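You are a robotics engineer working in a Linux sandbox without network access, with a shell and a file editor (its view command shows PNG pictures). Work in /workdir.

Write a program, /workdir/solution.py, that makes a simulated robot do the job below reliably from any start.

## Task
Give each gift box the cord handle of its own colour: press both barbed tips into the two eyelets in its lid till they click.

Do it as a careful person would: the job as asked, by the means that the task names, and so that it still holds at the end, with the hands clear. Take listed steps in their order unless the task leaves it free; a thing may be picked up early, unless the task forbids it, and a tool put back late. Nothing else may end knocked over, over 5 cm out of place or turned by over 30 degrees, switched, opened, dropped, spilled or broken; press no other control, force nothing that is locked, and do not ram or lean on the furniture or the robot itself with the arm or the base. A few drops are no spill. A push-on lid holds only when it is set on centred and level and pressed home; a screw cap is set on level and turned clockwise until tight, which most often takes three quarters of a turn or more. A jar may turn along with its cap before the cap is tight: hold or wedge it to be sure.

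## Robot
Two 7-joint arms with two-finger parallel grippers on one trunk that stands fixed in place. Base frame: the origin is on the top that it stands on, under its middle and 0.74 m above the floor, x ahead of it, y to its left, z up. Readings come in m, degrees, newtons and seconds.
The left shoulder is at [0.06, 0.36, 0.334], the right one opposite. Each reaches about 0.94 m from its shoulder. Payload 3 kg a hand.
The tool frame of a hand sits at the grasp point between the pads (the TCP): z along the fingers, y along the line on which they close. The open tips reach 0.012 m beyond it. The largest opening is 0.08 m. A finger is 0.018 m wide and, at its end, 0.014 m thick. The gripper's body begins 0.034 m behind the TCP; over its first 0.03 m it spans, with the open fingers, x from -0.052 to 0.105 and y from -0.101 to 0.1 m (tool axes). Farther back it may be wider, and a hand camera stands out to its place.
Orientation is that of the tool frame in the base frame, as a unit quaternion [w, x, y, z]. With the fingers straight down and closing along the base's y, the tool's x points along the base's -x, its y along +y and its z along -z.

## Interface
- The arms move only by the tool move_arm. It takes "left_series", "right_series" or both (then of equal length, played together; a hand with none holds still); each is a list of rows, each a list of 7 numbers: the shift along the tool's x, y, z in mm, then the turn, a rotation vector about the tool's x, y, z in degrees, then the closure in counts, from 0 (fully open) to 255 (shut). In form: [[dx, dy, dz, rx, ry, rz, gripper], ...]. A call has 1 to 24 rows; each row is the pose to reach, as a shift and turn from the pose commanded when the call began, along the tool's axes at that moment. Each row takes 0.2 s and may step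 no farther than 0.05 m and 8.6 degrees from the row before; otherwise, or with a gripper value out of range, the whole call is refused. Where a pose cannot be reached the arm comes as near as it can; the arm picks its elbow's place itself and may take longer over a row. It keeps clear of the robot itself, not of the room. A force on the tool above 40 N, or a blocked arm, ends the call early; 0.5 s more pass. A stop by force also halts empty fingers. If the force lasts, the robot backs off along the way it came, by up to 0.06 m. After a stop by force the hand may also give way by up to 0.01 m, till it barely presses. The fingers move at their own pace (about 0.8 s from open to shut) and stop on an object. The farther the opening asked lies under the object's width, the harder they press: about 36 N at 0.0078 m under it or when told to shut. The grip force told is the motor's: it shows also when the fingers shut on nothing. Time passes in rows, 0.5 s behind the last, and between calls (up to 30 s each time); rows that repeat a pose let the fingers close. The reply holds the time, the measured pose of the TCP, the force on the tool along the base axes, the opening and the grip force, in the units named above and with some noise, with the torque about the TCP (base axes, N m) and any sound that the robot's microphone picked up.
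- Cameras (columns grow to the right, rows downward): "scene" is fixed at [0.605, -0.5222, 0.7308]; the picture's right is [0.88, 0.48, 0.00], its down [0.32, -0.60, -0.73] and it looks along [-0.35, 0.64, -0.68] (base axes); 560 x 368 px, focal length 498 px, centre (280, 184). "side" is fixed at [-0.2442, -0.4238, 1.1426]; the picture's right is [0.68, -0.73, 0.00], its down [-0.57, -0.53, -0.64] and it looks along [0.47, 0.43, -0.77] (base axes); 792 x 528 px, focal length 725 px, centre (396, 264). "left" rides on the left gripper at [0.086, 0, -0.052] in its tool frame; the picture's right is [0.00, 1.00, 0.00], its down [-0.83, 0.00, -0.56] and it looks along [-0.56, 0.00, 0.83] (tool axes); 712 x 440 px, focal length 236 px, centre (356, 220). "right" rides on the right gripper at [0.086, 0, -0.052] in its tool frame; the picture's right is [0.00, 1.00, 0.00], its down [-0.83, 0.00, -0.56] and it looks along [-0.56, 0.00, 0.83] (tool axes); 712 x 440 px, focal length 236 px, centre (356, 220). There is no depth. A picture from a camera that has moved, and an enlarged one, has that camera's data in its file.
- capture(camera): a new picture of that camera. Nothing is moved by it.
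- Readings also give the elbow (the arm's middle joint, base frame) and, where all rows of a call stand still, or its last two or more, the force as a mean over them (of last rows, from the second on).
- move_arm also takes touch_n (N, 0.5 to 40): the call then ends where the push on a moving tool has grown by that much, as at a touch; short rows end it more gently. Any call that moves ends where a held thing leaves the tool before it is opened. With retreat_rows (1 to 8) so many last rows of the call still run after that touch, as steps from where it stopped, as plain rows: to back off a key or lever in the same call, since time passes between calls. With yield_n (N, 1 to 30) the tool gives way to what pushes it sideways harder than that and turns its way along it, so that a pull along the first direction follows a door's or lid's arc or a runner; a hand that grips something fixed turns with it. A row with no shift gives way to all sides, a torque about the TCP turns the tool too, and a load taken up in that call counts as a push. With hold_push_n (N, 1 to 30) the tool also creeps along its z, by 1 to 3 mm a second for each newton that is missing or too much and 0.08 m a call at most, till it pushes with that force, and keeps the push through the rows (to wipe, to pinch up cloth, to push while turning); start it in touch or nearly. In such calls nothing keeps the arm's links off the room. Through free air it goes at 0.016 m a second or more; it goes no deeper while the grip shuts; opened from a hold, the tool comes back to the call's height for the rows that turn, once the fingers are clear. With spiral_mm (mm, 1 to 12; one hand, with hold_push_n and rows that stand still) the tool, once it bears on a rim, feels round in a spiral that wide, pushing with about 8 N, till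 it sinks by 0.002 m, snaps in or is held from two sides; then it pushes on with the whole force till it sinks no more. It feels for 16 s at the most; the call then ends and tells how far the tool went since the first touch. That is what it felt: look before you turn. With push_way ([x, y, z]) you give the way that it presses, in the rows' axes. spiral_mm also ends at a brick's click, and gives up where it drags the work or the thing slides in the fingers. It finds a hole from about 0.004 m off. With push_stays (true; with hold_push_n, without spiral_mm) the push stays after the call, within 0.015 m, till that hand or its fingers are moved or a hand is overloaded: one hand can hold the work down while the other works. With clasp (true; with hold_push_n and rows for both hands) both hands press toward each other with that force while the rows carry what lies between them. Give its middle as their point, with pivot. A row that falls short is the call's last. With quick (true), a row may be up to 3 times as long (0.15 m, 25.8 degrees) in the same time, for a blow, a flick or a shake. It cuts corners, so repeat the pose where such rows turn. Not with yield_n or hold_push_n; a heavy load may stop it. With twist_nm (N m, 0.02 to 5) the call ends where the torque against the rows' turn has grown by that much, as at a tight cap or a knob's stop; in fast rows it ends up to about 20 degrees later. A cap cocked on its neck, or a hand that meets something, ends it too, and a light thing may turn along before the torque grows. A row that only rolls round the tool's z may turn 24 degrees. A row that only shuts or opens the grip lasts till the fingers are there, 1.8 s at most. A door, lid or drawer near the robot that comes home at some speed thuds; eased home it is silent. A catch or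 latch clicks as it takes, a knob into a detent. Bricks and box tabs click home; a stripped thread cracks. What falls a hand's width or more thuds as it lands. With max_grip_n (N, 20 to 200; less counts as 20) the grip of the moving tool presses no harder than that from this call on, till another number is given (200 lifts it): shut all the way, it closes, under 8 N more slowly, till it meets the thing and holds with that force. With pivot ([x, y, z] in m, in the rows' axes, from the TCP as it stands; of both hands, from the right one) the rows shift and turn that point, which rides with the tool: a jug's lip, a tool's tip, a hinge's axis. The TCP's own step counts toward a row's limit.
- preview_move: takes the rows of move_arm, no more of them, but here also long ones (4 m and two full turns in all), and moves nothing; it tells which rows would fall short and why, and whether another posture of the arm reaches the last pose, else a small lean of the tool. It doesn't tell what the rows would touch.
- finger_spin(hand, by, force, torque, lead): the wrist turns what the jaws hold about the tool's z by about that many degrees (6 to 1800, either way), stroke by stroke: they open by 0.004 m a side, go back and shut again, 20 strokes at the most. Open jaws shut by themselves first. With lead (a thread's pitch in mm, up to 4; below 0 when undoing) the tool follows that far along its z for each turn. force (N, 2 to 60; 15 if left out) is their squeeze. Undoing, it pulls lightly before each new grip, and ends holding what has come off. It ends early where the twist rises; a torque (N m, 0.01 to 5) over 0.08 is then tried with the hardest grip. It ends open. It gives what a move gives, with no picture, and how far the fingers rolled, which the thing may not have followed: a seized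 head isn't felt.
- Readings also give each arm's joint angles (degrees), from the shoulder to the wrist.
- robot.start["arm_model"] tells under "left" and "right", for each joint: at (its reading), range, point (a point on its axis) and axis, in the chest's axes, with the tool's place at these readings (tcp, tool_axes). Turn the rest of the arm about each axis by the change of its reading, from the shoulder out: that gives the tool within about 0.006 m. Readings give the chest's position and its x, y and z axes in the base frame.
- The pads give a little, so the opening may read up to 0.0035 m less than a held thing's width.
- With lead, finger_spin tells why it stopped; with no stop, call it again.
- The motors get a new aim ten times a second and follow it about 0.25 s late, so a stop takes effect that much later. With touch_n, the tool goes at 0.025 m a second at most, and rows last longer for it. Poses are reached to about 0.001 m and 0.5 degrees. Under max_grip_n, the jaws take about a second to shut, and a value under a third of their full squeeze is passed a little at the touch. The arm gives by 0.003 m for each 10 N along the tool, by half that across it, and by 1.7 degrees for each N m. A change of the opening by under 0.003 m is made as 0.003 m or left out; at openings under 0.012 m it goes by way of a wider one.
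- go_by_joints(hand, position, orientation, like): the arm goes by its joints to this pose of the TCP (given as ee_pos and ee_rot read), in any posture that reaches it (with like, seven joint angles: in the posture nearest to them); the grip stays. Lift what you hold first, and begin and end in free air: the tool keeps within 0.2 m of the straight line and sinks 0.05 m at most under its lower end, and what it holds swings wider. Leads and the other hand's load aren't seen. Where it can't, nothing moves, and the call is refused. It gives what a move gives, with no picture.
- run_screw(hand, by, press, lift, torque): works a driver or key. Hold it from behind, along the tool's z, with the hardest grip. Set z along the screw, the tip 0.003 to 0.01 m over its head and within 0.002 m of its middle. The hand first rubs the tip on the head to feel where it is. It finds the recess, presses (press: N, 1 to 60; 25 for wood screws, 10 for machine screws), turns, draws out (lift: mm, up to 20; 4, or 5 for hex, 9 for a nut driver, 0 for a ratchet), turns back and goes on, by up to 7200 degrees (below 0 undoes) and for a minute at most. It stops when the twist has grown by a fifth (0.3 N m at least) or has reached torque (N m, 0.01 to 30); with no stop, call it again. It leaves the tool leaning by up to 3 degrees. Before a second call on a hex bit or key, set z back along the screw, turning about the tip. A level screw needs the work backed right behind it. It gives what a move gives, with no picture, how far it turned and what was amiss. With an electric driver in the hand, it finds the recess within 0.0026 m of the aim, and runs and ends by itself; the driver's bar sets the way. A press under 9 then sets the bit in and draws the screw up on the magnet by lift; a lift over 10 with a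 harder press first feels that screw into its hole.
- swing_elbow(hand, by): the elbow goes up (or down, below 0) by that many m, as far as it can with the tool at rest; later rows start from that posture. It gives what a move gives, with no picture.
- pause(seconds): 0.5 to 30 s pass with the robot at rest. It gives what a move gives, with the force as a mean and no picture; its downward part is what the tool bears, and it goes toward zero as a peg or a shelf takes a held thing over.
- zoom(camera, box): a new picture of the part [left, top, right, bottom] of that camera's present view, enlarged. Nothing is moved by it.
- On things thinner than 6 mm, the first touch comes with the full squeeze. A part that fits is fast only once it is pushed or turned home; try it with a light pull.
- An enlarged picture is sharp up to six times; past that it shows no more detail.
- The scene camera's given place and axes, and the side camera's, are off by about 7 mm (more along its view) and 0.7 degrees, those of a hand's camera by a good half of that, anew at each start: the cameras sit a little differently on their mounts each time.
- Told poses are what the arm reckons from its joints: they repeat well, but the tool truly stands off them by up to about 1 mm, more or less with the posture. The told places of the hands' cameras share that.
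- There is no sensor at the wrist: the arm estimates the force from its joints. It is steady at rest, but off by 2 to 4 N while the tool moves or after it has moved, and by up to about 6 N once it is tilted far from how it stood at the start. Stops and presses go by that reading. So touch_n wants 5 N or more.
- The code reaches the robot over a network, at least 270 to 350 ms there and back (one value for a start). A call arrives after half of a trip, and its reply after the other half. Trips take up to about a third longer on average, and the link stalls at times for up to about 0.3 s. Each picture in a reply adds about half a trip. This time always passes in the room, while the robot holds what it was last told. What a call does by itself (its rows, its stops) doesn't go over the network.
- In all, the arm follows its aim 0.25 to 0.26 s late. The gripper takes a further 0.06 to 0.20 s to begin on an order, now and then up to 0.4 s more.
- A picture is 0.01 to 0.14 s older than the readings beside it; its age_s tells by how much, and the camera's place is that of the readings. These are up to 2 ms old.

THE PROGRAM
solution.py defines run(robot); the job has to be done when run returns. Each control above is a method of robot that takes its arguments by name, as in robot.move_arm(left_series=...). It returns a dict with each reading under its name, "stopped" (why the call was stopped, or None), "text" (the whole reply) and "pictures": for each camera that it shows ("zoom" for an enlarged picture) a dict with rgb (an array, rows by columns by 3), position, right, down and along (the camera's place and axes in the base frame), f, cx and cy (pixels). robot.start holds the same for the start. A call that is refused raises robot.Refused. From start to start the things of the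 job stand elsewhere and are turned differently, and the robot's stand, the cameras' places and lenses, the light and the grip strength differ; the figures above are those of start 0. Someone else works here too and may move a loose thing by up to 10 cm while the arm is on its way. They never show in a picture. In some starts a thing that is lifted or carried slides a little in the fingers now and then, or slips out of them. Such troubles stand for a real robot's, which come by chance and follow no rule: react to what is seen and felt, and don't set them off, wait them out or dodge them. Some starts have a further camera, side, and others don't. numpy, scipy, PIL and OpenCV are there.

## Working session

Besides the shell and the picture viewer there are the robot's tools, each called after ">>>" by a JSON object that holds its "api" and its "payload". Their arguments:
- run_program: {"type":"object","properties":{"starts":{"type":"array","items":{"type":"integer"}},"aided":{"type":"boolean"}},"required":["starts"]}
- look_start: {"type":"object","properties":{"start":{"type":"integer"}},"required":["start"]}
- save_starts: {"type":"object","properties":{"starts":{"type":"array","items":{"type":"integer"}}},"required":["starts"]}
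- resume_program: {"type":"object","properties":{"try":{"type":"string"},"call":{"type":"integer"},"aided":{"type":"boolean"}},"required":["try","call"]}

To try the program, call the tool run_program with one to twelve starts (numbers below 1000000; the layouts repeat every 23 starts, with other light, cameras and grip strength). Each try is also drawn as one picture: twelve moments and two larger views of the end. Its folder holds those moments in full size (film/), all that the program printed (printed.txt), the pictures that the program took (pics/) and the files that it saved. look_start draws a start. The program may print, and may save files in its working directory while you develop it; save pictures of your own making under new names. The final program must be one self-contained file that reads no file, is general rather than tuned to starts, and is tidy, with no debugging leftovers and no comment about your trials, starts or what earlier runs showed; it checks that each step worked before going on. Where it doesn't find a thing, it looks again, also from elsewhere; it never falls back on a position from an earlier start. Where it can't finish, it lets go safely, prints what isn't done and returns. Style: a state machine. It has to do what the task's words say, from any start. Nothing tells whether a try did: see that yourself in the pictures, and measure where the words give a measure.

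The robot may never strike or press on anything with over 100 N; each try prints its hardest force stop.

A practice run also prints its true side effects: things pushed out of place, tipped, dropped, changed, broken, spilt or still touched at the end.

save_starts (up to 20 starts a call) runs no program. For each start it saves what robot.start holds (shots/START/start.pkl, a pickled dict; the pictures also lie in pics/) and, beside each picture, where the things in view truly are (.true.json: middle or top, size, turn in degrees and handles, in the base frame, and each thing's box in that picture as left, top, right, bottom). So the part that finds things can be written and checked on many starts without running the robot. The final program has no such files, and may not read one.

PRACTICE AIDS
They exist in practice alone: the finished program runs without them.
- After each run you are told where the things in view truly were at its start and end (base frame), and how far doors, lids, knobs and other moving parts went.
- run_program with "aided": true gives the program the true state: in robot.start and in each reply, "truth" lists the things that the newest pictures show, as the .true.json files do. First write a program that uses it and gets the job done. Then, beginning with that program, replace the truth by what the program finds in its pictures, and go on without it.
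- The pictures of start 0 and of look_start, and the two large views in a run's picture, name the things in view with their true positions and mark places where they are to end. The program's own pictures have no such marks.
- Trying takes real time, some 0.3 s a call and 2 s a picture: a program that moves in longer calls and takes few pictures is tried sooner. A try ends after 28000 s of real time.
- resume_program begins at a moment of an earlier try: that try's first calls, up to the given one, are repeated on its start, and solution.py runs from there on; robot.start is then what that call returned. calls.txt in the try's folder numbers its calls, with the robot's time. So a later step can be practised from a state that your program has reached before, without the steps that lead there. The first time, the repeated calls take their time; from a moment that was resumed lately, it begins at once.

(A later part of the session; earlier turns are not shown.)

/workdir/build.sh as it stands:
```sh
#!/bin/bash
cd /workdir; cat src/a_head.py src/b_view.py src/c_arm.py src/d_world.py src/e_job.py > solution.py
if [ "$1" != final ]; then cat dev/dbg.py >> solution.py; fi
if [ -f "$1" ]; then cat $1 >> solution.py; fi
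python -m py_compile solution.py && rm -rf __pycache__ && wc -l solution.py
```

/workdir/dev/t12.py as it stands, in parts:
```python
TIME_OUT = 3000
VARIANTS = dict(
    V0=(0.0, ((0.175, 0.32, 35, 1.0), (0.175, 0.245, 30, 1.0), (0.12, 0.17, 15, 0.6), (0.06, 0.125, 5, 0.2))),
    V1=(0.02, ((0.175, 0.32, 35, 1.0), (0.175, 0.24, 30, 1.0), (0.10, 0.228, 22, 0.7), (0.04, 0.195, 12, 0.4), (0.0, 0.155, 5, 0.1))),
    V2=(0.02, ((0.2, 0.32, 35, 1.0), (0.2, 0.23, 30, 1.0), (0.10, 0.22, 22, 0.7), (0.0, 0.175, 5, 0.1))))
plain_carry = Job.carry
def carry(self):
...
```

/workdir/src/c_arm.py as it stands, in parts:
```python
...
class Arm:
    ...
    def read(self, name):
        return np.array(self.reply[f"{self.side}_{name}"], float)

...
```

```bash
cd /workdir; cat src/c_arm.py; cat dev/dbg.py; cat dev/ed.py
```

```text
# ---------------------------------------------------------------- the arms

class Chain:
    """An arm's kinematics, for many postures at once."""

    def __init__(self, model, chest):
        self.rest = np.array(model["at"])
        self.low, self.high = np.array(model["range"]).T
        self.points = np.array(model["point"]) + chest
        self.axes = unit(np.array(model["axis"]))
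        crosses = [np.cross(np.eye(3), axis) for axis in self.axes]
        self.terms = [np.c_[cross, cross @ cross, *line] for cross, *line in zip(crosses, self.points, self.axes)]
        self.tcp = np.array(model["tcp"]) + chest
        self.tool = np.array(model["tool_axes"]).T

    def forward(self, joints):
        """The tool's places and axes, and each joint's point and axis."""
        count = len(joints)
        turn, shift = np.eye(3)[..., None].repeat(count, 2), np.zeros((3, count))
        points, axes = np.zeros((7, 3, count)), np.zeros((7, 3, count))
        for i, angle in enumerate(np.radians(joints - self.rest).T):
            terms = self.terms[i].T @ turn
            points[i], axes[i] = terms[:, 6] + shift, terms[:, 7]
            turn = turn + np.sin(angle) * terms[:, :3] + (1 - np.cos(angle)) * terms[:, 3:6]
            shift = points[i] - self.points[i] @ turn
        return [np.moveaxis(part, -1, 0) for part in (self.tcp @ turn + shift, self.tool.T @ turn, points, axes)]

    def seeds(self, place, turn):
        """First guesses for each tool pose, with the elbow and the wrist in several postures."""
        postures = np.array([(swing, 30, -0.7 * swing, 130, wrist, 30, 0)
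                             for swing in range(-56, 89, 8) for wrist in (-120, 0, 120)], float)
        joints = np.tile(postures, (len(place), 1))
        place, turn = np.repeat(place, len(postures), 0), np.repeat(turn, len(postures), 0)
        reach = place - 0.2 * turn[:, :, 2] - self.points[0]
        joints[:, 0] += np.degrees(np.arctan2(reach[:, 1], reach[:, 0])) * self.axes[0, 2]
        _, tool, _, axes = self.forward(joints)
        rest = tool.transpose(0, 2, 1) @ turn
        roll = np.arctan2(rest[:, 1, 0] - rest[:, 0, 1], rest[:, 0, 0] + rest[:, 1, 1])
        joints[:, 6] += np.degrees(roll) * np.sign((axes[:, 6] * tool[:, :, 2]).sum(1))
        return joints, len(postures)

    def solve(self, place, turn, joints, rounds=7, fresh=False, lever=0.3):
        """Joint angles near the given ones, and how far each is inside its range (below 0: no solution).

        A fresh guess first keeps its shoulder's swing, then gives it up to get off the joints' limits.
        The lever weighs the tool's turn against its place.
        """
        middle, span = (self.low + self.high) / 2, (self.high - self.low) / 2
        for left in range(18 if fresh else rounds, 0, -1):
            at, tool, points, axes = self.forward(joints)
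            error = np.c_[place - at, lever * spin_of(turn @ tool.transpose(0, 2, 1))]
            slope = np.concatenate([np.cross(axes, at[:, None] - points), lever * axes], 2)
            wish = np.zeros_like(joints)
            if left > 9:
                slope[:, 0] = 0.0
            elif fresh and left > 2:
                joints = middle + wrap(joints - middle)
                wish = np.radians(np.sign(middle - joints) * np.clip(np.abs(joints - middle) - span + 16, 0, 16))
            error_left = error - np.einsum("nj,njk->nk", wish, slope)
            inner = slope.transpose(0, 2, 1) @ slope + 1e-4 * np.eye(6)
            step = wish + (slope @ np.linalg.solve(inner, error_left[..., None]))[..., 0]
            joints = joints + np.degrees(step * np.minimum(1.0, 0.6 / (np.abs(step).max(1, keepdims=True) + 1e-9)))
        return joints, np.where(length(error)[:, None] < 0.002, span - np.abs(joints - middle), -99.0)

    def link_spheres(self, joints):
        """The elbow, the forearm and the wrist as spheres' middles."""
        points, axes = self.forward(joints)[2:]
        share = np.linspace(0.0, 1.0, 6)[:, None]
        elbow, across = points[:, 3, None], 0.05 * axes[:, 3, None]
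        forearm = elbow * (1 - share) + points[:, 5, None] * share
        return np.concatenate([elbow + across, elbow - across, forearm], 1)

    def parked_line(self):
        """A line through the parked arm, from its foot to its hand."""
        place, _, points, _ = self.forward(PARK_JOINTS[None])
        return [points[0, 0] * LEVEL, points[0, 0], points[0, 2], points[0, 5], place[0] + 0.05 * UP]


class Arm:
    """One arm: its readings, its moves and its camera."""

    def __init__(self, robot, side):
        self.robot, self.side = robot, side
        self.chain = Chain(robot.start["arm_model"][side], np.array(robot.start["chest position"]))
        self.neighbour = [point * [1, -1, 1] for point in self.chain.parked_line()]
        self.foot = self.chain.points[0] * LEVEL
        self.reply = robot.start
        self.closure = 0.0
        self.mount = np.zeros(6)
        self.parked = False
        lens = robot.start["pictures"][side]
        self.focal, self.picture_size = lens["f"], np.array(lens["rgb"].shape[1::-1])

    def read(self, name):
        return np.array(self.reply[f"{self.side}_{name}"], float)

    @property
    def place(self):
        return self.read("ee_pos")

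    @property
    def turn(self):
        return Rotation.from_quat(np.roll(self.read("ee_rot"), -1)).as_matrix()

    @property
    def joints(self):
        return self.read("joint angles")

    @property
    def pose(self):
        turn = self.turn
        angle = bearing(turn[:, 1]) - 90.0
        return np.r_[self.place, angle, np.degrees(np.arctan2(turn[:, 2] @ heading(angle), -turn[2, 2]))]

    @property
    def holds(self):
        """Whether the fingers are shut on something as thick as a tip."""
        return self.closure > 250 and 0.008 < self.read("gripper_width") < 0.015

    def send(self, rows, **options):
        self.reply = self.robot.move_arm(**{f"{self.side}_series": rows}, **options)
        return not self.reply["stopped"]

    def row(self, origin, place, turn):
        shift = origin[1].T @ (place - origin[0]) * 1000
        spin = Rotation.from_matrix(origin[1].T @ turn).as_rotvec(degrees=True)
        return [*map(float, shift), *map(float, spin), self.closure]

    def steps(self, poses, stride, swing):
        """Tool frames from here through the poses, no more than a stride and a swing apart."""
        steps = [(self.place, self.turn)]
        for place, turn in zip(*frames(poses)):
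            last_place, last_turn = steps[-1]
            spin = Rotation.from_matrix(last_turn.T @ turn).as_rotvec(degrees=True)
            count = int(max(np.linalg.norm(place - last_place) / stride, np.linalg.norm(spin) / swing)) + 1
            steps += [(last_place + (place - last_place) * share,
                       last_turn @ Rotation.from_rotvec(spin * share, degrees=True).as_matrix())
                      for share in np.arange(1, count + 1) / count]
        return steps

    def reaches(self, poses):
        """Whether the robot expects to get through these poses from its present posture."""
        steps = self.steps(poses, 0.25, 30.0)
        rows = [self.row(steps[0], *step) for step in steps[1:25]]
        return "short" not in self.robot.preview_move(**{f"{self.side}_series": rows})["text"]

    def follow(self, poses, stride=0.035, **options):
        """Go through the poses in straight lines; tell whether the last one was reached."""
        steps = self.steps(poses, stride, 7.5)
        for first in range(0, len(steps) - 1, 22):
            if not self.send([self.row(steps[first], *step) for step in steps[first + 1:first + 23]], **options):
                return False
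        return self.is_at(*steps[-1])

    def is_at(self, place, turn):
        off = Rotation.from_matrix(self.turn.T @ turn).magnitude()
        return np.linalg.norm(self.place - place) < 0.005 and np.degrees(off) < 3.0

    def nudge(self, shift, **options):
        """Shift the commanded pose by a short step in base axes."""
        row = self.row((np.zeros(3), self.turn), np.asarray(shift, float), self.turn)
        return self.send([row, row], **options)

    def set_opening(self, width):
        self.closure = float(255 * (1 - width / 0.08))

    def grip(self, width):
        self.set_opening(width)
        self.send([[0, 0, 0, 0, 0, 0, self.closure]] * 3)

    def swing_to(self, joints, splits=2):
        """Go to a posture by the joints, in shorter legs if need be; tell whether that worked."""
        place, turn = (part[0] for part in self.chain.forward(joints[None])[:2])
        quaternion = np.roll(Rotation.from_matrix(turn).as_quat(), 1)
        try:
            self.reply = self.robot.go_by_joints(hand=self.side, position=place.tolist(),
                                                 orientation=quaternion.tolist(), like=joints.tolist())
        except self.robot.Refused:
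            return splits > 0 and all(self.swing_to(stop, splits - 1) for stop in ((self.joints + joints) / 2, joints))
        return self.is_at(place, turn) and not self.reply["stopped"]

    def from_camera(self, point):
        return CAMERA_AXES.T @ (self.turn.T @ (point - self.place) - CAMERA_AT)

    def sees(self, point):
        """Whether a point is in the part of the camera's picture that the fingers leave free."""
        right, down, along = self.from_camera(point)
        return abs(right) < 1.35 * along and -0.85 * along < down < 0.05 * along

    def look(self, target=None, radius=None):
        """A picture from the hand's camera: all of it, or enlarged about a target."""
        if target is None:
            return View(self.robot.capture(camera=self.side)["pictures"][self.side], self.mount)
        seen = self.from_camera(target)
        depth, size = max(seen[2], 0.02), self.picture_size
        half = size / size[1] * np.clip(self.focal * radius / depth, size[1] / 12, size[1] / 2)
        middle = np.clip(size / 2 + self.focal * seen[:2] / depth, half, size - half)
        box = np.round(np.r_[middle - half, middle + half]).astype(int).tolist()
        return View(self.robot.zoom(camera=self.side, box=box)["pictures"]["zoom"], self.mount)


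# ---- development wrapper
import pickle, time, traceback
np.set_printoptions(precision=4, suppress=True, linewidth=220)
TIME_OUT = 1000
MORE_STATES = ()
def hook(spy, cur, log, seq): pass
class Spy:
    def __init__(s, robot, log):
        s.r, s.log, s.start, s.Refused, s.n, s.t, s.truth = robot, log, robot.start, robot.Refused, 0, 0.0, robot.start.get('truth')
        s.known = {}
    def __getattr__(s, name):
        def call(**k):
            s.n += 1
            try: r = getattr(s.r, name)(**k)
            except s.Refused as e:
                s.log(f'    #{s.n} {name} REFUSED {str(e)[:200]}'); raise
            s.t = r.get('time_s', s.t); s.truth = r.get('truth', s.truth)
            side = k.get('hand') or k.get('camera') or ('left' if 'left_series' in k else 'right')
            o = f'    #{s.n} {s.t:.1f} {name} {side[0]}'
            if name == 'preview_move': o += ' ' + r['text'][:200].replace('\n', ' ')
            elif name in ('move_arm', 'go_by_joints'):
                if name == 'move_arm': o += ' n%d %s' % (len(k[side + '_series']), np.round(k[side + '_series'][-1], 1))
                else: o += ' like %s' % np.round(k['like'])
                o += ' -> %s F %s w %.4f q %s' % (np.array(r[side + '_ee_pos']), np.array(r[side + '_wrist_force']), r[side + '_gripper_width'], np.round(r[side + '_joint angles']))
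                if r['stopped']: o += ' STOPPED ' + str(r['stopped'])
            o += ''.join(' <' + l + '>' for l in r.get('text', '').split('\n') if 'heard' in l)
            s.log(o)
            for t in r.get('truth') or []:
                if 'gift' in t['name']:
                    c = np.r_[t['centre'], t['yaw'] / 1000]; old = s.known.get(t['name'])
                    if old is not None and np.abs(c - old).max() > 0.0025: s.log(f'    TRUTH moved {t["name"]} {old} -> {c}')
                    if old is None or np.abs(c - old).max() > 0.0025: s.known[t['name']] = c
            return r
        return call
SHORT = dict(survey='S', choose='c', approach='a', grasp='g', carry='C', locate_eyelet='l', line_up='u', aim='m', reseat='X', put_away='A', press='P', lay_down='L', regrip='R', let_go='o ', finish='F', start='', find_boxes='', calibrate='', recover='!', look_again='k')
SHORT.update({k: '[' + k + ']' for k in MORE_STATES})
real_run = run
def run(robot):
    import functools
    f = open('log.txt', 'w')
    def log(x): f.write(x + '\n'); f.flush()
    spy = Spy(robot, log); seq = []; shots = []; worlds = {}; cur = {}
    look = Arm.look
    def spy_look(arm, *a):
        job = cur['job']; v = look(arm, *a); p = dict(v.picture); p['rgb'] = cv2.imencode('.png', p['rgb'])[1]
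        shots.append(dict(n=spy.n, state=seq[-1], side=arm.side, pic=p, mount=arm.mount, place=arm.place, turn=arm.turn, args=a, truth=spy.truth,
                          hold=job.hold and (job.hold.nose, job.hold.slant), hue=job.tip and job.box.hue, width=float(arm.read('gripper_width')),
                          boxes=[(b.hue, b.middle, b.angle, list(b.seated)) for b in job.world.boxes], foot=job.world.chart_foot))
        return v
    Arm.look = spy_look
    fh = fit_hold
    def spy_fit(view, place, turn, hold, *a):
        h = fh(view, place, turn, hold, *a); log('    hold %s %.1f -> %s' % (hold.nose * 1000, hold.slant, h and '%s %.1f y%.1f' % (h.nose * 1000, h.slant, h.yaw))); return h
    globals()['fit_hold'] = spy_fit
    fta = Job.find_tip_again
    def spy_again(job, *a):
        o = job.tip; ok = fta(job, *a); t = job.tip; d = 1000 * (t.grip - o.grip)
        log('    tip %s -> ' % o.front + ('along %.1f side %.1f turn %.0f s%.2f' % (d @ heading(o.angle), d @ heading(o.angle + 90), wrap(t.angle - o.angle), t.score) if ok else 'not found'))
        return ok
    Job.find_tip_again = spy_again
    def wrapped(name, method):
        @functools.wraps(method)
        def state(job):
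            cur['job'] = job; cur['state'] = name
            t0 = time.process_time(); log(f'{name} @{spy.t:.1f} #{spy.n}'); seq.append(name)
            W = job.world
            if name in ('choose', 'carry', 'lay_down', 'put_away') + MORE_STATES:
                ix = W.boxes.index
                worlds[spy.n, name] = dict(boxes=[(b.hue, b.middle, b.angle, list(b.seated), b.mishaps) for b in W.boxes], foot=W.chart_foot,
                    tips=[(ix(t.box), t.front, t.angle, t.score, t.covered) for t in W.tips], cords={ix(b): c for b, c in W.cords.items()},
                    hold=job.hold and (job.hold.nose, job.hold.slant), box=job.tip and ix(job.box), side=job.arm.side, joints=job.arm.joints, mounts=[a.mount for a in job.arms])
            try: nxt = method(job)
            except Exception:
                log(traceback.format_exc()); print(traceback.format_exc()[-500:]); raise
            if name in ('survey', 'find_boxes', 'locate_eyelet', 'line_up'): log('  boxes ' + '; '.join('%d %s %.1f %s m%d' % (b.hue, b.middle[:2], b.angle, np.array(b.seated, int), b.mishaps) for b in W.boxes))
            if name in ('locate_eyelet', 'line_up', 'look_again', 'reseat', 'press') and job.eyelet is not None: log('  eyelet %s felt %.4f' % (job.eyelet, job.felt_lid))
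            if name == 'survey': log('  tips ' + '; '.join('%d %s %.0f s%.2f c%d' % (t.box.hue, t.front.round(3), t.angle, t.score, t.covered) for t in W.tips))
            if name == 'calibrate': log('  mounts ' + ' '.join(str(a.mount * 1000) for a in job.arms))
            if name in ('choose', 'carry', 'lay_down') and job.plan and job.tip: log('  plan %s hue %d cost %.1f first %s last %s about %s' % (job.plan.arm.side, job.box.hue, job.plan.cost, job.plan.poses[0].round(3), job.plan.poses[-1].round(3), job.plan.about if isinstance(job.plan.about, int) else ''))
            log('  cpu %.1f' % (time.process_time() - t0))
            if spy.t > TIME_OUT: log('TIME OUT'); return None
            return nxt
        return state
    for name in SHORT: setattr(Job, name, wrapped(name, getattr(Job, name)))
    hook(spy, cur, log, seq)
    real_run(spy)
    pickle.dump(shots, open('shots.pkl', 'wb'))
    pickle.dump((worlds, {k: v for k, v in robot.start.items() if k != 'truth'}), open('worlds.pkl', 'wb'))
    print('%.0f s' % spy.t, ''.join(SHORT.get(x, x) for x in seq), [sum(b.seated) for b in cur['job'].world.boxes])
A,B,C,D,J=['/workdir/src/'+x+'.py' for x in('a_head','b_view','c_arm','d_world','e_job')]
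def sub(f,a,b,c=1):
    s=open(f).read(); assert s.count(a)>=1,(f,a); open(f,'w').write(s.replace(a,b,c))
def fn(f,start,end,new):
    """replace from the line that starts with start up to (not including) end"""
    s=open(f).read(); i=s.index(start); j=len(s) if end is None else s.index(end,i+1); open(f,'w').write(s[:i]+new+s[j:])
```

```bash
cd /workdir; cat src/b_view.py
```

```text
# ---------------------------------------------------------------- pictures

class View:
    """A picture with its camera; the mount is the camera's shift and turn from its told place."""

    def __init__(self, picture, mount):
        self.picture = picture
        self.rgb = picture["rgb"]
        self.focal, self.middle = picture["f"], np.array([picture["cx"], picture["cy"]])
        told = np.array([picture["right"], picture["down"], picture["along"]]).T
        self.origin = picture["position"] + told @ mount[:3]
        self.axes = told @ Rotation.from_rotvec(mount[3:]).as_matrix()

    def pixels(self, points):
        """Array coordinates (column, row) of points."""
        seen = (points - self.origin) @ self.axes
        return self.middle - 0.5 + self.focal * seen[..., :2] / np.maximum(seen[..., 2:], 1e-3)

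    def rays(self, pixels):
        flat = (pixels + 0.5 - self.middle) / self.focal
        return unit(np.concatenate([flat, np.ones_like(flat[..., :1])], -1) @ self.axes.T)

    def on_level(self, pixels, z):
        rays = self.rays(np.asarray(pixels, float))
        return self.origin + rays * ((z - self.origin[2]) / np.minimum(rays[..., 2:], -1e-3))

    def shows(self, points):
        """Whether all these points are in the picture and are seen well from above."""
        pixels, steep = self.pixels(points), unit(self.origin - points)[..., 2] > 0.4
        return bool(steep.all() and (pixels > 0).all() and (pixels < self.rgb.shape[1::-1]).all())

    def sample(self, points):
        """The colours seen at a grid of points; black where the picture doesn't reach."""
        where = self.pixels(points).astype(np.float32)
        return cv2.remap(self.rgb, where[..., 0], where[..., 1], cv2.INTER_LINEAR)


class Flat:
    """What a view shows of a level square, redrawn as seen from straight above."""

    def __init__(self, view, middle, reach, step):
        ticks = np.arange(-reach, reach + step / 2, step)
        self.step = step
        self.points = middle + np.stack([*np.meshgrid(ticks, ticks, indexing="ij"), np.zeros((len(ticks),) * 2)], -1)
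        self.rgb = view.sample(self.points).astype(np.float32)

    def cells(self, points):
        return (points - self.points[0, 0])[..., :2] / self.step

    def at(self, layer, points):
        return map_coordinates(layer, np.moveaxis(self.cells(points), -1, 0), order=1)

    def disc(self, radius):
        size = int(radius / self.step)
        return (np.hypot(*np.mgrid[-size:size + 1, -size:size + 1]) <= radius / self.step).astype(np.uint8)

    def blur(self, layer, sigma):
        return cv2.GaussianBlur(layer.astype(np.float32), (0, 0), sigma / self.step)

    def outline(self, points):
        """The cells inside the convex hull of points."""
        hull = cv2.convexHull(np.round(16 * self.cells(points)[:, ::-1]).clip(-1e6, 1e6).astype(np.int32))
        return cv2.fillConvexPoly(np.zeros(self.rgb.shape[:2], np.uint8), hull, 1, shift=4) > 0

    def joins(self, mask, one, other):
        """Whether two points lie on the same piece of a mask."""
        pieces = cv2.connectedComponents(mask.astype(np.uint8))[1]
        rows, columns = self.cells(np.array([one, other])).astype(int).clip(0, len(pieces) - 1).T
        return len(set(pieces[rows, columns])) == 1

    def blobs(self, mask, radius):
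        """The mask's parts that are thick enough to hold a disc."""
        count, labels = cv2.connectedComponents(cv2.morphologyEx(mask.astype(np.uint8), cv2.MORPH_OPEN,
                                                                 self.disc(radius)))
        return [labels == label for label in range(1, count)]


def colour_plane(rgb):
    """Each colour as a complex number: its angle is the hue and its size the saturation."""
    rgb = rgb.astype(np.float32)
    return rgb @ np.exp(2j * np.pi / 3 * np.arange(3)).astype(np.complex64) / (rgb.max(-1) + 10)


def tint(rgb, hue):
    """How much each colour is of this hue, from 0 to 1."""
    colour = colour_plane(rgb) * np.complex64(np.exp(-1j * np.radians(hue)))
    return np.clip((colour.real - 1.1 * np.abs(colour.imag)) / 0.4, 0.0, 1.0)


def vivid_hues(view):
    """The hues of the strongly coloured things in a view."""
    colour = colour_plane(cv2.blur(view.rgb, (3, 3)))
    counts = np.histogram(np.angle(colour[np.abs(colour) > 0.4], deg=True), 360, (-180, 180))[0]
    counts = gaussian_filter1d(counts.astype(float), 5.0, mode="wrap")
    tallest = np.max([np.roll(counts, shift) for shift in range(-25, 26)], 0)
    return np.flatnonzero((counts == tallest) & (counts > 0.03 * counts.max())) - 179.5


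def polish(score, start, steps):
    """The nearby arguments that give the highest score, and that score."""
    simplex = np.vstack([np.zeros(len(steps)), np.eye(len(steps))])
    best = minimize(lambda change: -score(start + change * steps), simplex[0], method="Nelder-Mead",
                    options={"initial_simplex": simplex, "xatol": 0.03, "fatol": 1e-3})
    return start + best.x * steps, -best.fun


def find_eyelet(view, near, reach):
    """The middle of the pale or dark dot on a lid within reach of a place, or None."""
    flat = Flat(view, near, reach + 0.009, 0.0004)
    chroma = flat.blur(flat.rgb.max(-1) - flat.rgb.min(-1), 0.0005)
    lid = np.median(chroma)
    if lid < 15:
        return None
    lack = np.clip(1 - chroma / lid, 0.0, 1.0)
    dot = flat.disc(0.8 * EYELET_RADIUS)
    round_it = heading(np.arange(0.0, 360.0, 30.0)) * 0.007
    inside = cv2.filter2D(lack, -1, dot / dot.sum())
    within = np.linalg.norm(flat.points - near, axis=-1) < reach
    places = flat.points[within]
    contrast = inside[within] - np.sort(flat.at(lack, places[:, None] + round_it), 1)[:, -2]
    if contrast.max() < 0.2:
        return None
    middle = places[contrast.argmax()]
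    level = 0.4 * flat.at(inside, middle[None])[0]
    for _ in range(3):
        weight = np.clip(lack - level, 0.0, level) * (np.linalg.norm(flat.points - middle, axis=-1) < 0.0058)
        middle = np.average(flat.points.reshape(-1, 3), 0, weight.ravel() + 1e-9)
    return middle


def find_box(view, hue, farthest):
    """The box of this hue by its outline, no farther ahead than given, or None."""
    flat = Flat(view, np.array([0.35, 0.0, LID_Z]), 0.52, 0.004)
    found = []
    for blob in flat.blobs(tint(flat.rgb, hue) > 0.5, 0.016):
        if not 0.6 < blob.sum() * flat.step ** 2 / LID_AREA < 3.5:
            continue
        middle = flat.points[blob].mean(0)
        if middle[0] > farthest or not view.shows(middle):
            continue
        near = Flat(view, middle, 0.13, 0.0015)
        parts = near.blobs(tint(near.rgb, hue) > 0.5, 0.004)
        if not parts:
            continue
        shape = max(parts, key=np.sum)

        def match(values):
            corners = Box(hue, np.r_[values[:2], LID_Z], values[2]).corners()
            lid, whole = near.outline(corners[1::2]), near.outline(view.on_level(view.pixels(corners), LID_Z))
            return ((shape & lid).sum() - (shape & ~whole).sum()) * near.step ** 2 / LID_AREA

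        first = max((np.r_[middle[:2], angle] for angle in range(0, 180, 15)), key=match)
        found.append(polish(match, first, np.array([0.008, 0.008, 8.0])))
    values, score = max(found, key=lambda fit: fit[1], default=(np.zeros(3), 0.0))
    box = Box(hue, np.r_[values[:2], LID_Z], values[2])
    return box if score > 0.87 and view.shows(box.corners()[1::2]) else None


def settle_on_eyelets(view, box, reach=0.008):
    """Move a box onto those of its empty eyelets that the view shows, and tell how many they are."""
    seen = {which: find_eyelet(view, box.eyelet(which), reach) for which in (0, 1) if not box.seated[which]}
    seen = {which: place for which, place in seen.items() if place is not None}
    if len(seen) == 2:
        if abs(np.linalg.norm(seen[1] - seen[0]) - EYELET_GAP) > 0.004:
            return 0
        box.angle = bearing(seen[1] - seen[0])
    if seen:
        box.middle = box.middle + np.mean([place - box.eyelet(which) for which, place in seen.items()], 0)
    return len(seen)


def patch(along, across):
    return np.array(list(product(along, across))) / 1000


SLEEVE_SPOTS = patch(np.arange(-18.5, 0, 3.4), (-4.5, -1.5, 1.5, 4.5))
BESIDE_SPOTS = patch(np.arange(-17.0, 0, 3.0), (-8.5, 8.5))
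AHEAD_SPOTS = patch((1.5, 4.0), (-4.5, -1.5, 1.5, 4.5))
BARB_SPOTS = patch((3.0, 5.0, 7.0, 9.0), (-1.0, 1.0))
BESIDE_BARB_SPOTS = patch((4.0, 8.0), (-7.0, 7.0))
CORD_SPOTS = patch((-25.0, -28.0), (0.0,))


class Traces:
    """What a view shows of one box's handle in a square of the table."""

    def __init__(self, view, box, boxes, middle, reach, step):
        self.box, self.boxes = box, boxes
        self.flat = flat = Flat(view, np.r_[middle[:2], SLEEVE_RADIUS], reach, step)
        self.colour = colour = tint(flat.rgb, box.hue)
        for other in boxes:
            hidden = flat.outline(view.on_level(view.pixels(other.corners()), SLEEVE_RADIUS))
            colour[cv2.dilate(hidden.astype(np.uint8), flat.disc(0.003)) > 0] = 0.0
        for blob in flat.blobs(colour > 0.5, 0.012):
            colour[cv2.dilate(blob.astype(np.uint8), flat.disc(0.006)) > 0] = 0.0
        self.soft, self.light = flat.blur(colour, 0.0007), flat.blur(np.log(flat.rgb.min(-1) + 10), 0.0007)

    @property
    def places(self):
        """The places that the handle covers."""
        return self.flat.points[self.colour > 0.35]

    def marks(self, values):
        """For a sleeve's front and heading: the colour on, beside and ahead of it, the barb and the cord."""
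        axes = np.array([heading(values[2]), heading(values[2] + 90.0)])

        def mean(layer, spots):
            return self.flat.at(layer, np.r_[values[:2], 0.0] + spots @ axes).mean()

        barb = np.clip(mean(self.light, BARB_SPOTS) - mean(self.light, BESIDE_BARB_SPOTS), -0.3, 0.6)
        return (mean(self.soft, SLEEVE_SPOTS), mean(self.soft, BESIDE_SPOTS), mean(self.soft, AHEAD_SPOTS),
                barb, mean(self.soft, CORD_SPOTS))

    def match(self, values):
        return np.dot(self.marks(values), (1.0, -0.6, -0.45, 0.4, 0.1))

    def tip_near(self, values):
        values, score = polish(self.match, values, np.array([0.002, 0.002, 8.0]))
        return Tip(self.box, np.r_[values[:2], SLEEVE_RADIUS], wrap(values[2]), score)

    def tips(self):
        """The tips that lie flat, the clearest first."""
        flat, found, tips = self.flat, [], []
        for blob in flat.blobs(self.colour > 0.5, 0.004):
            places = flat.points[blob][:, :2]
            order = places[np.argsort(places @ np.linalg.eigh(np.cov(places.T))[1][:, 1])]
            for part in np.array_split(order, int(np.clip(len(order) * flat.step ** 2 / 0.00016, 1, 6))):
                guesses = (np.r_[part.mean(0) + 0.011 * heading(angle)[:2], angle] for angle in range(0, 360, 15))
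                found.append(self.tip_near(max(guesses, key=self.match)))
        for tip in sorted(found, key=lambda tip: -tip.score):
            has_barb = self.marks(np.r_[tip.front[:2], tip.angle])[3] > 0.08
            if tip.score > 0.68 and has_barb and all(tip.is_apart_from(other) for other in tips):
                tips.append(tip)
        if len(tips) > 1:
            any_colour = np.max([tint(flat.rgb, other.hue) for other in self.boxes], 0)
            ends = tips[0].middle, tips[1].middle
            covered = flat.joins(any_colour > 0.15, *ends) and not flat.joins(self.colour > 0.15, *ends)
            tips[0].covered = tips[1].covered = covered
        return tips


def fit_mount(views, eyelets):
    """The camera's shift and turn that make these views agree on the eyelets, or None if they show too few."""
    sightings = []
    for view in views:
        seen = {k: find_eyelet(view, eyelet, 0.018) for k, eyelet in enumerate(eyelets)}
        seen = {k: view.pixels(place) for k, place in seen.items() if place is not None}
        if seen:
            sightings.append((view.picture, list(seen), np.array(list(seen.values()))))
    if len(sightings) < 4:
        return None

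    def misses(values):
        mount, places = values[:6], values[6:].reshape(-1, 2)
        parts = [(View(picture, mount).on_level(pixels, LID_Z)[:, :2] - places[which]).ravel() / 0.0003
                 for picture, which, pixels in sightings]
        return np.concatenate(parts + [mount / np.repeat([0.004, 0.008], 3), (places - eyelets[:, :2]).ravel() / 0.02])

    values = np.r_[np.zeros(6), eyelets[:, :2].ravel()]
    for scale in (10.0, 1.0):
        fit = least_squares(misses, values, loss="cauchy", f_scale=scale, x_scale=0.001)
        values = fit.x
    return values[:6] if np.median(np.abs(fit.fun)) < 2.0 else None


def tip_edges():
    """Points on the edges of an eight-sided tip that points along x, from its nose.

    Each row has the place, the edge's direction, the normals of the faces that meet
    there, and whether the edge is on the round barb and so shows only as an outline.
    """
    def corner(ring, angle):
        back, radius = TIP_PROFILE[ring]
        return np.r_[-back, radius / np.cos(np.pi / 8) * heading(angle)[:2]]

    def normal(ring, angle):
        back, wider = TIP_PROFILE[ring + 1] - TIP_PROFILE[ring]
        return np.r_[wider, back * heading(angle)[:2]]

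    edges = []
    for ring, angle in product(range(1, len(TIP_PROFILE) - 1), np.arange(0.0, 360.0, 45.0)):
        start, face = corner(ring, angle + 22.5), normal(ring, angle)
        edges.append((start, corner(ring, angle - 22.5), face, normal(ring - 1, angle), False))
        if TIP_PROFILE[ring + 1, 0] > TIP_PROFILE[ring, 0]:
            edges.append((start, corner(ring + 1, angle + 22.5), face, normal(ring, angle + 45.0),
                          TIP_PROFILE[ring, 0] < BARB_LENGTH))
    rows = []
    for start, end, *rest in edges:
        count = int(np.linalg.norm(end - start) / 0.0016) + 1
        rows += [np.hstack([start + (end - start) * (k + 0.5) / count, unit(end - start), *rest]) for k in range(count)]
    return np.array(rows)


TIP_EDGES = tip_edges()


class Edges:
    """Which way a view's edges run, with faint and strong ones made alike."""

    def __init__(self, view, blur):
        smooth = cv2.GaussianBlur(np.sqrt(view.rgb.astype(np.float32) + 4), (0, 0), blur)
        down, right = np.gradient(smooth, axis=(0, 1))
        twice = ((right + 1j * down) ** 2).sum(-1)
        size = np.sqrt(np.abs(twice)).astype(np.float32)
        twice /= (size + 1e-6) * (cv2.dilate(size, np.ones((2 * int(2 * blur) + 1,) * 2, np.uint8)) + 0.08 / blur)
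        self.view, self.layer = view, np.dstack([twice.real, twice.imag]).astype(np.float32)

    def match(self, noses, axes):
        """How well a tip with each of these noses and axes fits the edges, from 0 to 1."""
        place, way, one, other = np.split(TIP_EDGES[:, :12], 4, axis=1)
        eye = (self.view.origin - noses)[:, None] @ axes - place
        one, other = (eye * one).sum(-1) > 0, (eye * other).sum(-1) > 0
        seen = np.where(TIP_EDGES[:, 12] > 0, one ^ other, one | other)
        pixels, further = (self.view.pixels(noses[:, None] + points @ axes.transpose(0, 2, 1))
                           for points in (place, place + 1e-4 * way))
        angle = 2 * np.arctan2(*np.moveaxis(further - pixels, -1, 0)[::-1])
        found = cv2.remap(self.layer, pixels.astype(np.float32), None, cv2.INTER_LINEAR)
        across = -found[..., 0] * np.cos(angle) - found[..., 1] * np.sin(angle)
        return (seen * np.maximum(across, 0.0)).sum(1) / seen.sum(1)


def fit_tip(view, tips_at, ticks):
    """The values at which a tip fits a view best, and how well; the search starts from a grid of ticks.

    tips_at gives the noses and the axes for rows of values.
    """
    steps = np.array([row[1] - row[0] for row in ticks])
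    moves = np.array([move for move in product((-1, 0, 1), repeat=len(ticks)) if np.abs(move).sum() <= 2])
    values = np.array(list(product(*ticks)), float)
    edges = Edges(view, 3.0)
    scores = np.concatenate([edges.match(*tips_at(part)) for part in np.array_split(values, len(values) // 400 + 1)])
    for blur, share, rounds, kept in ((3.0, 0.45, 3, 12), (1.8, 0.22, 4, 6), (1.2, 0.09, 6, 3)):
        edges, values = Edges(view, blur), values[np.argsort(-scores)[:kept]]
        for _ in range(rounds):
            near = values[:, None] + share * steps * moves
            scores = edges.match(*tips_at(near.reshape(-1, len(ticks)))).reshape(near.shape[:2])
            values, scores = near[np.arange(len(near)), scores.argmax(1)], scores.max(1)
    return values[scores.argmax()], scores.max()


def rolled(along, side, roll):
    """Axes of tips with these directions, rolled about them."""
    cos, sin = np.moveaxis(heading(roll)[..., :2, None], -2, 0)
    third = np.cross(along, side)
    return np.stack([along, cos * side + sin * third, cos * third - sin * side], -1)


def fit_hold(view, place, turn, hold):
    """How the tip sits in the fingers by the hand's own view, or None if it isn't seen there.

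    Its distance and slant are the least sure, so they are changed only where that fits clearly better.
    """
    ray = unit(hold.middle - CAMERA_AT)
    shifts = np.array([np.cross(ray, SIDE), SIDE, ray]) / 1000

    def tips_at(values):
        roll, across, side, yaw, farther, slant = np.pad(values, ((0, 0), (0, 6 - values.shape[1]))).T
        along = unit(heading(hold.slant + slant)[:, [0, 2, 1]] + np.radians(yaw)[:, None] * SIDE)
        noses = hold.middle + np.c_[across, side, farther] @ shifts + TIP_LENGTH / 2 * along
        return place + noses @ turn.T, turn @ rolled(along, unit(SIDE - along * along[:, 1:2]), roll)

    ticks = [(0, 22.5), np.arange(-10, 10.1, 0.625), np.arange(-2.25, 2.3, 0.75), (-4, 0, 4)]
    values, score = fit_tip(view, tips_at, ticks)
    if score < 0.52:
        others, other_score = fit_tip(view, tips_at, ticks + [(-6, 0, 6), np.arange(-24, 25, 12)])
        if other_score > max(score + 0.07, 0.41):
            values, score = others, other_score
    if score < (0.31 if abs(values[1]) < 3.0 else 0.37):
        return None
    nose, axes = (part[0] for part in tips_at(values[None]))
    return Hold((nose - place) @ turn, bearing((axes[:, 0] @ turn)[::2]), values[3])
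```

```bash
cd /workdir; python - <<'E'
s=open('dev/t12.py').read()
i=s.index('VARIANTS'); j=s.index('plain_carry')
s=s[:i]+'''VARIANTS = dict(
    V3=(0.02, ((0.195, 0.32, 35, 1.0), (0.195, 0.24, 30, 1.0), (0.12, 0.228, 22, 0.7), (0.06, 0.195, 12, 0.4), (0.01, 0.145, 5, 0.1))),
    V4=(0.02, ((0.185, 0.32, 35, 1.0), (0.185, 0.24, 30, 1.0), (0.11, 0.228, 22, 0.7), (0.05, 0.19, 12, 0.4), (0.0, 0.135, 5, 0.1))),
    V5=(0.02, ((0.185, 0.32, 35, 1.0), (0.185, 0.24, 30, 1.0), (0.11, 0.215, 22, 0.7), (0.03, 0.16, 8, 0.2))))
'''+s[j:]
open('dev/t12.py','w').write(s)
E
./build.sh dev/t12.py; ls runs | tail -3; ls runs/025*; cat runs/025*/*/printed.txt 2>/dev/null | head -5
```

```text
1830 solution.py
025_start103
025_start92
025_start94
runs/025_start102:
calls.txt
film
film.png
log.txt
pics
printed.txt
shots.pkl
solution.py
worlds.pkl

runs/025_start103:
calls.txt
film
film.png
log.txt
pics
printed.txt
shots.pkl
solution.py
worlds.pkl

runs/025_start92:
calls.txt
film
film.png
log.txt
pics
printed.txt
shots.pkl
solution.py
worlds.pkl

runs/025_start94:
calls.txt
film
film.png
log.txt
pics
printed.txt
shots.pkl
solution.py
worlds.pkl
```

>>> {"api": "run_program", "payload": {"starts": [92,94,102,103], "aided": true}}

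```text
start 92: the program ran to its end; ended at 665 s after 382 calls; force stops 0; side effects: none; picture: runs/026_start92/film.png
truly, at the start (base frame, m): purple cord handle middle [0.228, 0.011, 0.003]; purple cord tip middle [0.293, 0.051, 0.007], turned -81.0 degrees; purple cord tip middle [0.302, -0.008, 0.007], turned -81.0 degrees; pink cord handle middle [0.237, -0.12, 0.003]; pink cord tip middle [0.296, -0.073, 0.007], turned -75.0 degrees; pink cord tip middle [0.312, -0.131, 0.007], turned -75.0 degrees; green cord handle middle [0.24, 0.312, 0.003]; green cord tip middle [0.316, 0.306, 0.007], turned -118.0 degrees; green cord tip middle [0.288, 0.253, 0.007], turned -118.0 degrees; handle chart middle [0.613, 0.127, 0.113], turned -92.0 degrees; pink gift box middle [0.435, 0.044, 0.03], turned -84.0 degrees; green gift box middle [0.445, -0.124, 0.03], turned -117.0 degrees; purple cord spool middle [0.635, 0.53, 0.045], turned -90.0 degrees; purple gift box middle [0.449, 0.236, 0.03], turned -78.0 degrees
truly, at the end (base frame, m): purple cord handle middle [0.451, 0.255, 0.075]; purple cord tip middle [0.442, 0.272, 0.066], turned 118.0 degrees; purple cord tip middle [0.456, 0.201, 0.066], turned 62.0 degrees; pink cord handle middle [0.433, 0.026, 0.074]; pink cord tip middle [0.432, 0.079, 0.066], turned 22.0 degrees; pink cord tip middle [0.44, 0.006, 0.068], turned 140.0 degrees; green cord handle middle [0.392, -0.185, 0.035]; green cord tip middle [0.375, -0.292, 0.007], turned -23.0 degrees; green cord tip middle [0.444, -0.121, 0.067], turned 51.0 degrees; green gift box middle [0.445, -0.124, 0.03], turned -117.0 degrees; pink gift box middle [0.435, 0.043, 0.03], turned -85.0 degrees; green webbing roll middle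 [0.625, -0.38, 0.013], turned -90.0 degrees; handle chart middle [0.613, 0.127, 0.113], turned -92.0 degrees
LAND V3 rel 160 swing 35 dist 0.154 off -3 turn 179
LAND V4 rel 160 swing 35 dist 0.149 off -2 turn -177
LAND V5 rel 160 swing 35 dist 0.162 off -2 turn -177
LAND V3 rel 160 swing 35 dist 0.157 off 0 turn -175
LAND V4 rel 160 swing 35 dist 0.152 off -2 turn -176
LAND V5 rel 160 swing 35 dist 0.159 off -2 turn -177
LAND V3 rel 140 swing 0 dist 0.156 off -1 turn -178
LAND V4 rel 140 swing 0 dist 0.152 off -1 turn -175
LAND V5 rel 140 swing 0 dist 0.163 off -2 turn -170
LAND V3 rel 170 swing 35 dist 0.158 off -1 turn -177
LAND V4 rel 170 swing 35 dist 0.154 off -2 turn -177
LAND V5 rel 170 swing 35 dist 0.162 off -3 turn -174
LAND V3 rel 170 swing 0 dist 0.156 off -1 turn -180
LAND V4 rel 170 swing 0 dist 0.151 off -1 turn 178
Not done: 2 of 2 tips aren't in the box at [ 0.44 -0.13].
665 s ScagClumPo ScagCLRgClumPo ScagClumPo ScagClumPo ScagCLRgC [2, 2, 0]

start 94: the program ran to its end; ended at 771 s after 470 calls; force stops 0; side effects: gb purple cord left is still touched; picture: runs/026_start94/film.png
truly, at the start (base frame, m): purple cord handle middle [0.226, -0.042, 0.003]; purple cord tip middle [0.286, 0.004, 0.007], turned -76.0 degrees; purple cord tip middle [0.301, -0.054, 0.007], turned -76.0 degrees; pink cord handle middle [0.263, -0.128, 0.003]; pink cord tip middle [0.334, -0.102, 0.007], turned -94.0 degrees; pink cord tip middle [0.331, -0.162, 0.007], turned -94.0 degrees; green cord handle middle [0.213, 0.154, 0.003]; green cord tip middle [0.281, 0.187, 0.007], turned -87.0 degrees; green cord tip middle [0.284, 0.127, 0.007], turned -87.0 degrees; purple gift box middle [0.468, 0.207, 0.03], turned -95.0 degrees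; pink gift box middle [0.43, 0.049, 0.03], turned -108.0 degrees; handle chart middle [0.623, 0.034, 0.113], turned -93.0 degrees; green gift box middle [0.438, -0.129, 0.03], turned -106.0 degrees; purple cord spool middle [0.635, 0.48, 0.045], turned -90.0 degrees
truly, at the end (base frame, m): purple cord handle middle [0.278, 0.164, 0.214]; purple cord tip middle [0.256, 0.155, 0.302], turned 121.0 degrees; purple cord tip middle [0.286, 0.167, 0.085], turned -49.0 degrees; pink cord handle middle [0.417, 0.028, 0.073]; pink cord tip middle [0.441, 0.083, 0.066], turned 97.0 degrees; pink cord tip middle [0.419, 0.014, 0.066], turned 29.0 degrees; green cord handle middle [0.453, -0.142, 0.071]; green cord tip middle [0.449, -0.094, 0.066], turned 163.0 degrees; green cord tip middle [0.428, -0.164, 0.066], turned -178.0 degrees; pink gift box middle [0.43, 0.049, 0.03], turned -108.0 degrees; purple gift box middle [0.468, 0.207, 0.03], turned -95.0 degrees; green gift box middle [0.438, -0.129, 0.03], turned -106.0 degrees
LAND V3 rel 140 swing 35 dist 0.158 off -2 turn -178
LAND V4 rel 140 swing 35 dist 0.151 off 5 turn 16
LAND V5 rel 140 swing 35 dist 0.156 off 1 turn 171
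LAND V3 rel 100 swing 0 dist 0.158 off 1 turn -174
LAND V4 rel 100 swing 0 dist 0.153 off 1 turn 10
LAND V5 rel 100 swing 0 dist 0.159 off 0 turn 167
LAND V3 rel 100 swing 35 dist 0.158 off 3 turn 11
LAND V4 rel 100 swing 35 dist 0.153 off 2 turn 10
LAND V5 rel 100 swing 35 dist 0.163 off 0 turn 21
LAND V3 rel 120 swing 35 dist 0.158 off 1 turn 11
LAND V4 rel 120 swing 35 dist 0.153 off 0 turn 9
LAND V5 rel 120 swing 35 dist 0.144 off 2 turn 47
LAND V3 rel 90 swing 35 dist 0.160 off 0 turn 9
LAND V4 rel 90 swing 35 dist 0.157 off 2 turn 8
LAND V5 rel 90 swing 35 dist 0.139 off -2 turn -34
LAND V3 rel 100 swing 0 dist 0.148 off 0 turn 17
LAND V4 rel 100 swing 0 dist 0.147 off 0 turn 7
LAND V5 rel 100 swing 0 dist 0.158 off 0 turn 14
LAND V3 rel 130 swing 35 dist 0.155 off 3 turn 11
no go
LAND V5 rel 130 swing 35 dist 0.158 off 0 turn 7
LAND V3 rel 150 swing 0 dist 0.152 off 2 turn -172
LAND V4 rel 150 swing 0 dist 0.147 off 0 turn -175
LAND V5 rel 150 swing 0 dist 0.158 off 0 turn -174
Not done: 2 of 2 tips aren't in the box at [0.47 0.21].
770 s ScagClumPo ScagCLRgClumPo ScagClumPo ScagClumPo ScagC [0, 2, 2]

start 102: the program ran to its end; ended at 804 s after 521 calls; force stops 0; side effects: gb pink cord left is still touched; picture: runs/026_start102/film.png
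truly, at the start (base frame, m): purple cord handle middle [0.257, -0.049, 0.003]; purple cord tip middle [0.332, -0.037, 0.007], turned -104.0 degrees; purple cord tip middle [0.318, -0.095, 0.007], turned -104.0 degrees; pink cord handle middle [0.173, -0.149, 0.003]; pink cord tip middle [0.231, -0.099, 0.007], turned -72.0 degrees; pink cord tip middle [0.249, -0.156, 0.007], turned -72.0 degrees; green cord handle middle [0.25, 0.036, 0.003]; green cord tip middle [0.287, 0.102, 0.007], turned -52.0 degrees; green cord tip middle [0.324, 0.055, 0.007], turned -52.0 degrees; handle chart middle [0.614, -0.018, 0.113], turned -91.0 degrees; purple gift box middle [0.446, 0.182, 0.03], turned -118.0 degrees; purple cord spool middle [0.635, 0.43, 0.045], turned -90.0 degrees; green gift box middle [0.468, -0.194, 0.03], turned -94.0 degrees; green webbing roll middle [0.625, -0.48, 0.013], turned -90.0 degrees; pink gift box middle [0.427, -0.043, 0.03], turned -112.0 degrees
truly, at the end (base frame, m): purple cord handle middle [0.438, 0.215, 0.068]; purple cord tip middle [0.463, 0.213, 0.066], turned 108.0 degrees; purple cord tip middle [0.428, 0.15, 0.066], turned 92.0 degrees; pink cord handle middle [0.247, -0.147, 0.217]; pink cord tip middle [0.233, -0.168, 0.304], turned 173.0 degrees; pink cord tip middle [0.26, -0.141, 0.088], turned -25.0 degrees; green cord handle middle [0.467, -0.214, 0.074]; green cord tip middle [0.47, -0.158, 0.066], turned 133.0 degrees; green cord tip middle [0.466, -0.23, 0.066], turned 54.0 degrees; pink gift box middle [0.427, -0.043, 0.03], turned -112.0 degrees; green gift box middle [0.468, -0.194, 0.03], turned -94.0 degrees
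LAND V3 rel -140 swing -35 dist 0.160 off -1 turn 170
LAND V4 rel -140 swing -35 dist 0.154 off 1 turn 173
LAND V5 rel -140 swing -35 dist 0.164 off 1 turn 166
LAND V3 rel -100 swing -35 dist 0.162 off -3 turn -11
LAND V4 rel -100 swing -35 dist 0.155 off -6 turn -11
LAND V5 rel -100 swing -35 dist 0.148 off 0 turn 33
LAND V3 rel -120 swing 0 dist 0.159 off -2 turn 169
LAND V4 rel -120 swing 0 dist 0.148 off 0 turn 174
LAND V5 rel -120 swing 0 dist 0.163 off 0 turn 166
LAND V3 rel -110 swing 0 dist 0.155 off 0 turn 176
LAND V4 rel -110 swing 0 dist 0.148 off 0 turn 172
LAND V5 rel -110 swing 0 dist 0.157 off -1 turn 176
LAND V3 rel 90 swing 35 dist 0.161 off 0 turn 11
LAND V4 rel 90 swing 35 dist 0.154 off 1 turn 12
LAND V5 rel 90 swing 35 dist 0.158 off -1 turn -19
LAND V3 rel 100 swing -35 dist 0.149 off 3 turn -171
LAND V4 rel 100 swing -35 dist 0.148 off 2 turn -175
LAND V5 rel 100 swing -35 dist 0.152 off 0 turn 177
LAND V3 rel -90 swing -35 dist 0.160 off -3 turn -6
LAND V4 rel -90 swing -35 dist 0.152 off -6 turn -13
LAND V5 rel -90 swing -35 dist 0.158 off -1 turn -26
LAND V3 rel 120 swing 0 dist 0.159 off 0 turn -174
LAND V4 rel 120 swing 0 dist 0.149 off 1 turn -171
LAND V5 rel 120 swing 0 dist 0.166 off 2 turn -166
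Not done: 2 of 2 tips aren't in the box at [ 0.43 -0.04].
803 s ScagCClumPo ScagCLRgClumPo ScagClumPo ScagCLRgClumPXPo ScagC [2, 0, 2]

start 103: the program ran to its end; ended at 766 s after 447 calls; force stops 0; side effects: gb purple cord left is still touched; picture: runs/026_start103/film.png
truly, at the start (base frame, m): purple cord handle middle [0.265, 0.048, 0.003]; purple cord tip middle [0.339, 0.062, 0.007], turned -102.0 degrees; purple cord tip middle [0.326, 0.004, 0.007], turned -102.0 degrees; pink cord handle middle [0.219, -0.096, 0.003]; pink cord tip middle [0.289, -0.068, 0.007], turned -91.0 degrees; pink cord tip middle [0.288, -0.128, 0.007], turned -91.0 degrees; green cord handle middle [0.187, 0.163, 0.003]; green cord tip middle [0.261, 0.179, 0.007], turned -101.0 degrees; green cord tip middle [0.249, 0.12, 0.007], turned -101.0 degrees; purple cord spool middle [0.635, 0.48, 0.045], turned -90.0 degrees; green gift box middle [0.447, -0.123, 0.03], turned -80.0 degrees; handle chart middle [0.624, 0.05, 0.113], turned -87.0 degrees; purple gift box middle [0.453, 0.222, 0.03], turned -117.0 degrees; pink gift box middle [0.46, 0.03, 0.03], turned -94.0 degrees
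truly, at the end (base frame, m): purple cord handle middle [0.235, 0.216, 0.216]; purple cord tip middle [0.255, 0.197, 0.303], turned -159.0 degrees; purple cord tip middle [0.214, 0.219, 0.089], turned 32.0 degrees; pink cord handle middle [0.407, -0.043, 0.028]; pink cord tip middle [0.352, -0.053, 0.007], turned -125.0 degrees; pink cord tip middle [0.458, -0.006, 0.066], turned 39.0 degrees; green cord handle middle [0.476, -0.109, 0.062]; green cord tip middle [0.441, -0.087, 0.066], turned -114.0 degrees; green cord tip middle [0.453, -0.158, 0.066], turned 169.0 degrees; purple gift box middle [0.453, 0.222, 0.03], turned -117.0 degrees; pink gift box middle [0.46, 0.03, 0.03], turned -94.0 degrees
35 dist 0.155 off 6 turn 25
LAND V3 rel 80 swing 35 dist 0.259 off 100 turn 175
LAND V4 rel 80 swing 35 dist 0.152 off 0 turn 10
LAND V4 rel 80 swing 35 dist 0.259 off 100 turn 175
LAND V5 rel 80 swing 35 dist 0.160 off 0 turn 19
LAND V5 rel 80 swing 35 dist 0.259 off 100 turn 175
LAND V3 rel 90 swing 35 dist 0.160 off 0 turn 9
LAND V3 rel 90 swing 35 dist 0.259 off 100 turn 175
LAND V4 rel 90 swing 35 dist 0.153 off 1 turn 10
LAND V4 rel 90 swing 35 dist 0.259 off 100 turn 175
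LAND V5 rel 90 swing 35 dist 0.160 off 0 turn 22
LAND V5 rel 90 swing 35 dist 0.259 off 100 turn 175
LAND V3 rel 140 swing 35 dist 0.157 off 2 turn -172
LAND V3 rel 140 swing 35 dist 0.259 off 50 turn 125
LAND V4 rel 140 swing 35 dist 0.150 off 0 turn -174
LAND V4 rel 140 swing 35 dist 0.259 off 50 turn 125
LAND V5 rel 140 swing 35 dist 0.165 off 0 turn 89
LAND V5 rel 140 swing 35 dist 0.259 off 50 turn 125
LAND V3 rel 130 swing 0 dist 0.157 off 0 turn -173
LAND V3 rel 130 swing 0 dist 0.259 off 50 turn 125
LAND V4 rel 130 swing 0 dist 0.148 off 1 turn -172
LAND V4 rel 130 swing 0 dist 0.259 off 50 turn 125
LAND V5 rel 130 swing 0 dist 0.165 off -1 turn -177
LAND V5 rel 130 swing 0 dist 0.259 off 50 turn 125
LAND V3 rel 120 swing 0 dist 0.153 off -1 turn -179
LAND V3 rel 120 swing 0 dist 0.259 off 60 turn 135
LAND V4 rel 120 swing 0 dist 0.147 off 1 turn -172
LAND V4 rel 120 swing 0 dist 0.259 off 60 turn 135
LAND V5 rel 120 swing 0 dist 0.166 off 1 turn 16
LAND V5 rel 120 swing 0 dist 0.259 off 60 turn 135
LAND V3 rel 100 swing 0 dist 0.155 off 1 turn -176
LAND V3 rel 100 swing 0 dist 0.259 off 80 turn 155
LAND V4 rel 100 swing 0 dist 0.151 off 1 turn 10
LAND V4 rel 100 swing 0 dist 0.259 off 80 turn 155
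no go
LAND V3 rel 120 swing 0 dist 0.158 off 2 turn -169
LAND V3 rel 120 swing 0 dist 0.259 off 60 turn 135
LAND V4 rel 120 swing 0 dist 0.147 off 2 turn -171
LAND V4 rel 120 swing 0 dist 0.259 off 60 turn 135
LAND V5 rel 120 swing 0 dist 0.153 off 0 turn 155
LAND V5 rel 120 swing 0 dist 0.259 off 60 turn 135
LAND V3 rel 100 swing 35 dist 0.162 off 1 turn 6
LAND V3 rel 100 swing 35 dist 0.259 off 80 turn 155
LAND V4 rel 100 swing 35 dist 0.155 off 1 turn 9
LAND V4 rel 100 swing 35 dist 0.259 off 80 turn 155
LAND V5 rel 100 swing 35 dist 0.169 off 1 turn 16
LAND V5 rel 100 swing 35 dist 0.259 off 80 turn 155
Not done: 2 of 2 tips aren't in the box at [0.45 0.22].
Not done: 1 of 2 tips aren't in the box at [0.46 0.03].
766 s ScagClumPo ScagClumPo ScagClumPo ScagCLRgo ScagC [0, 1, 2]
```

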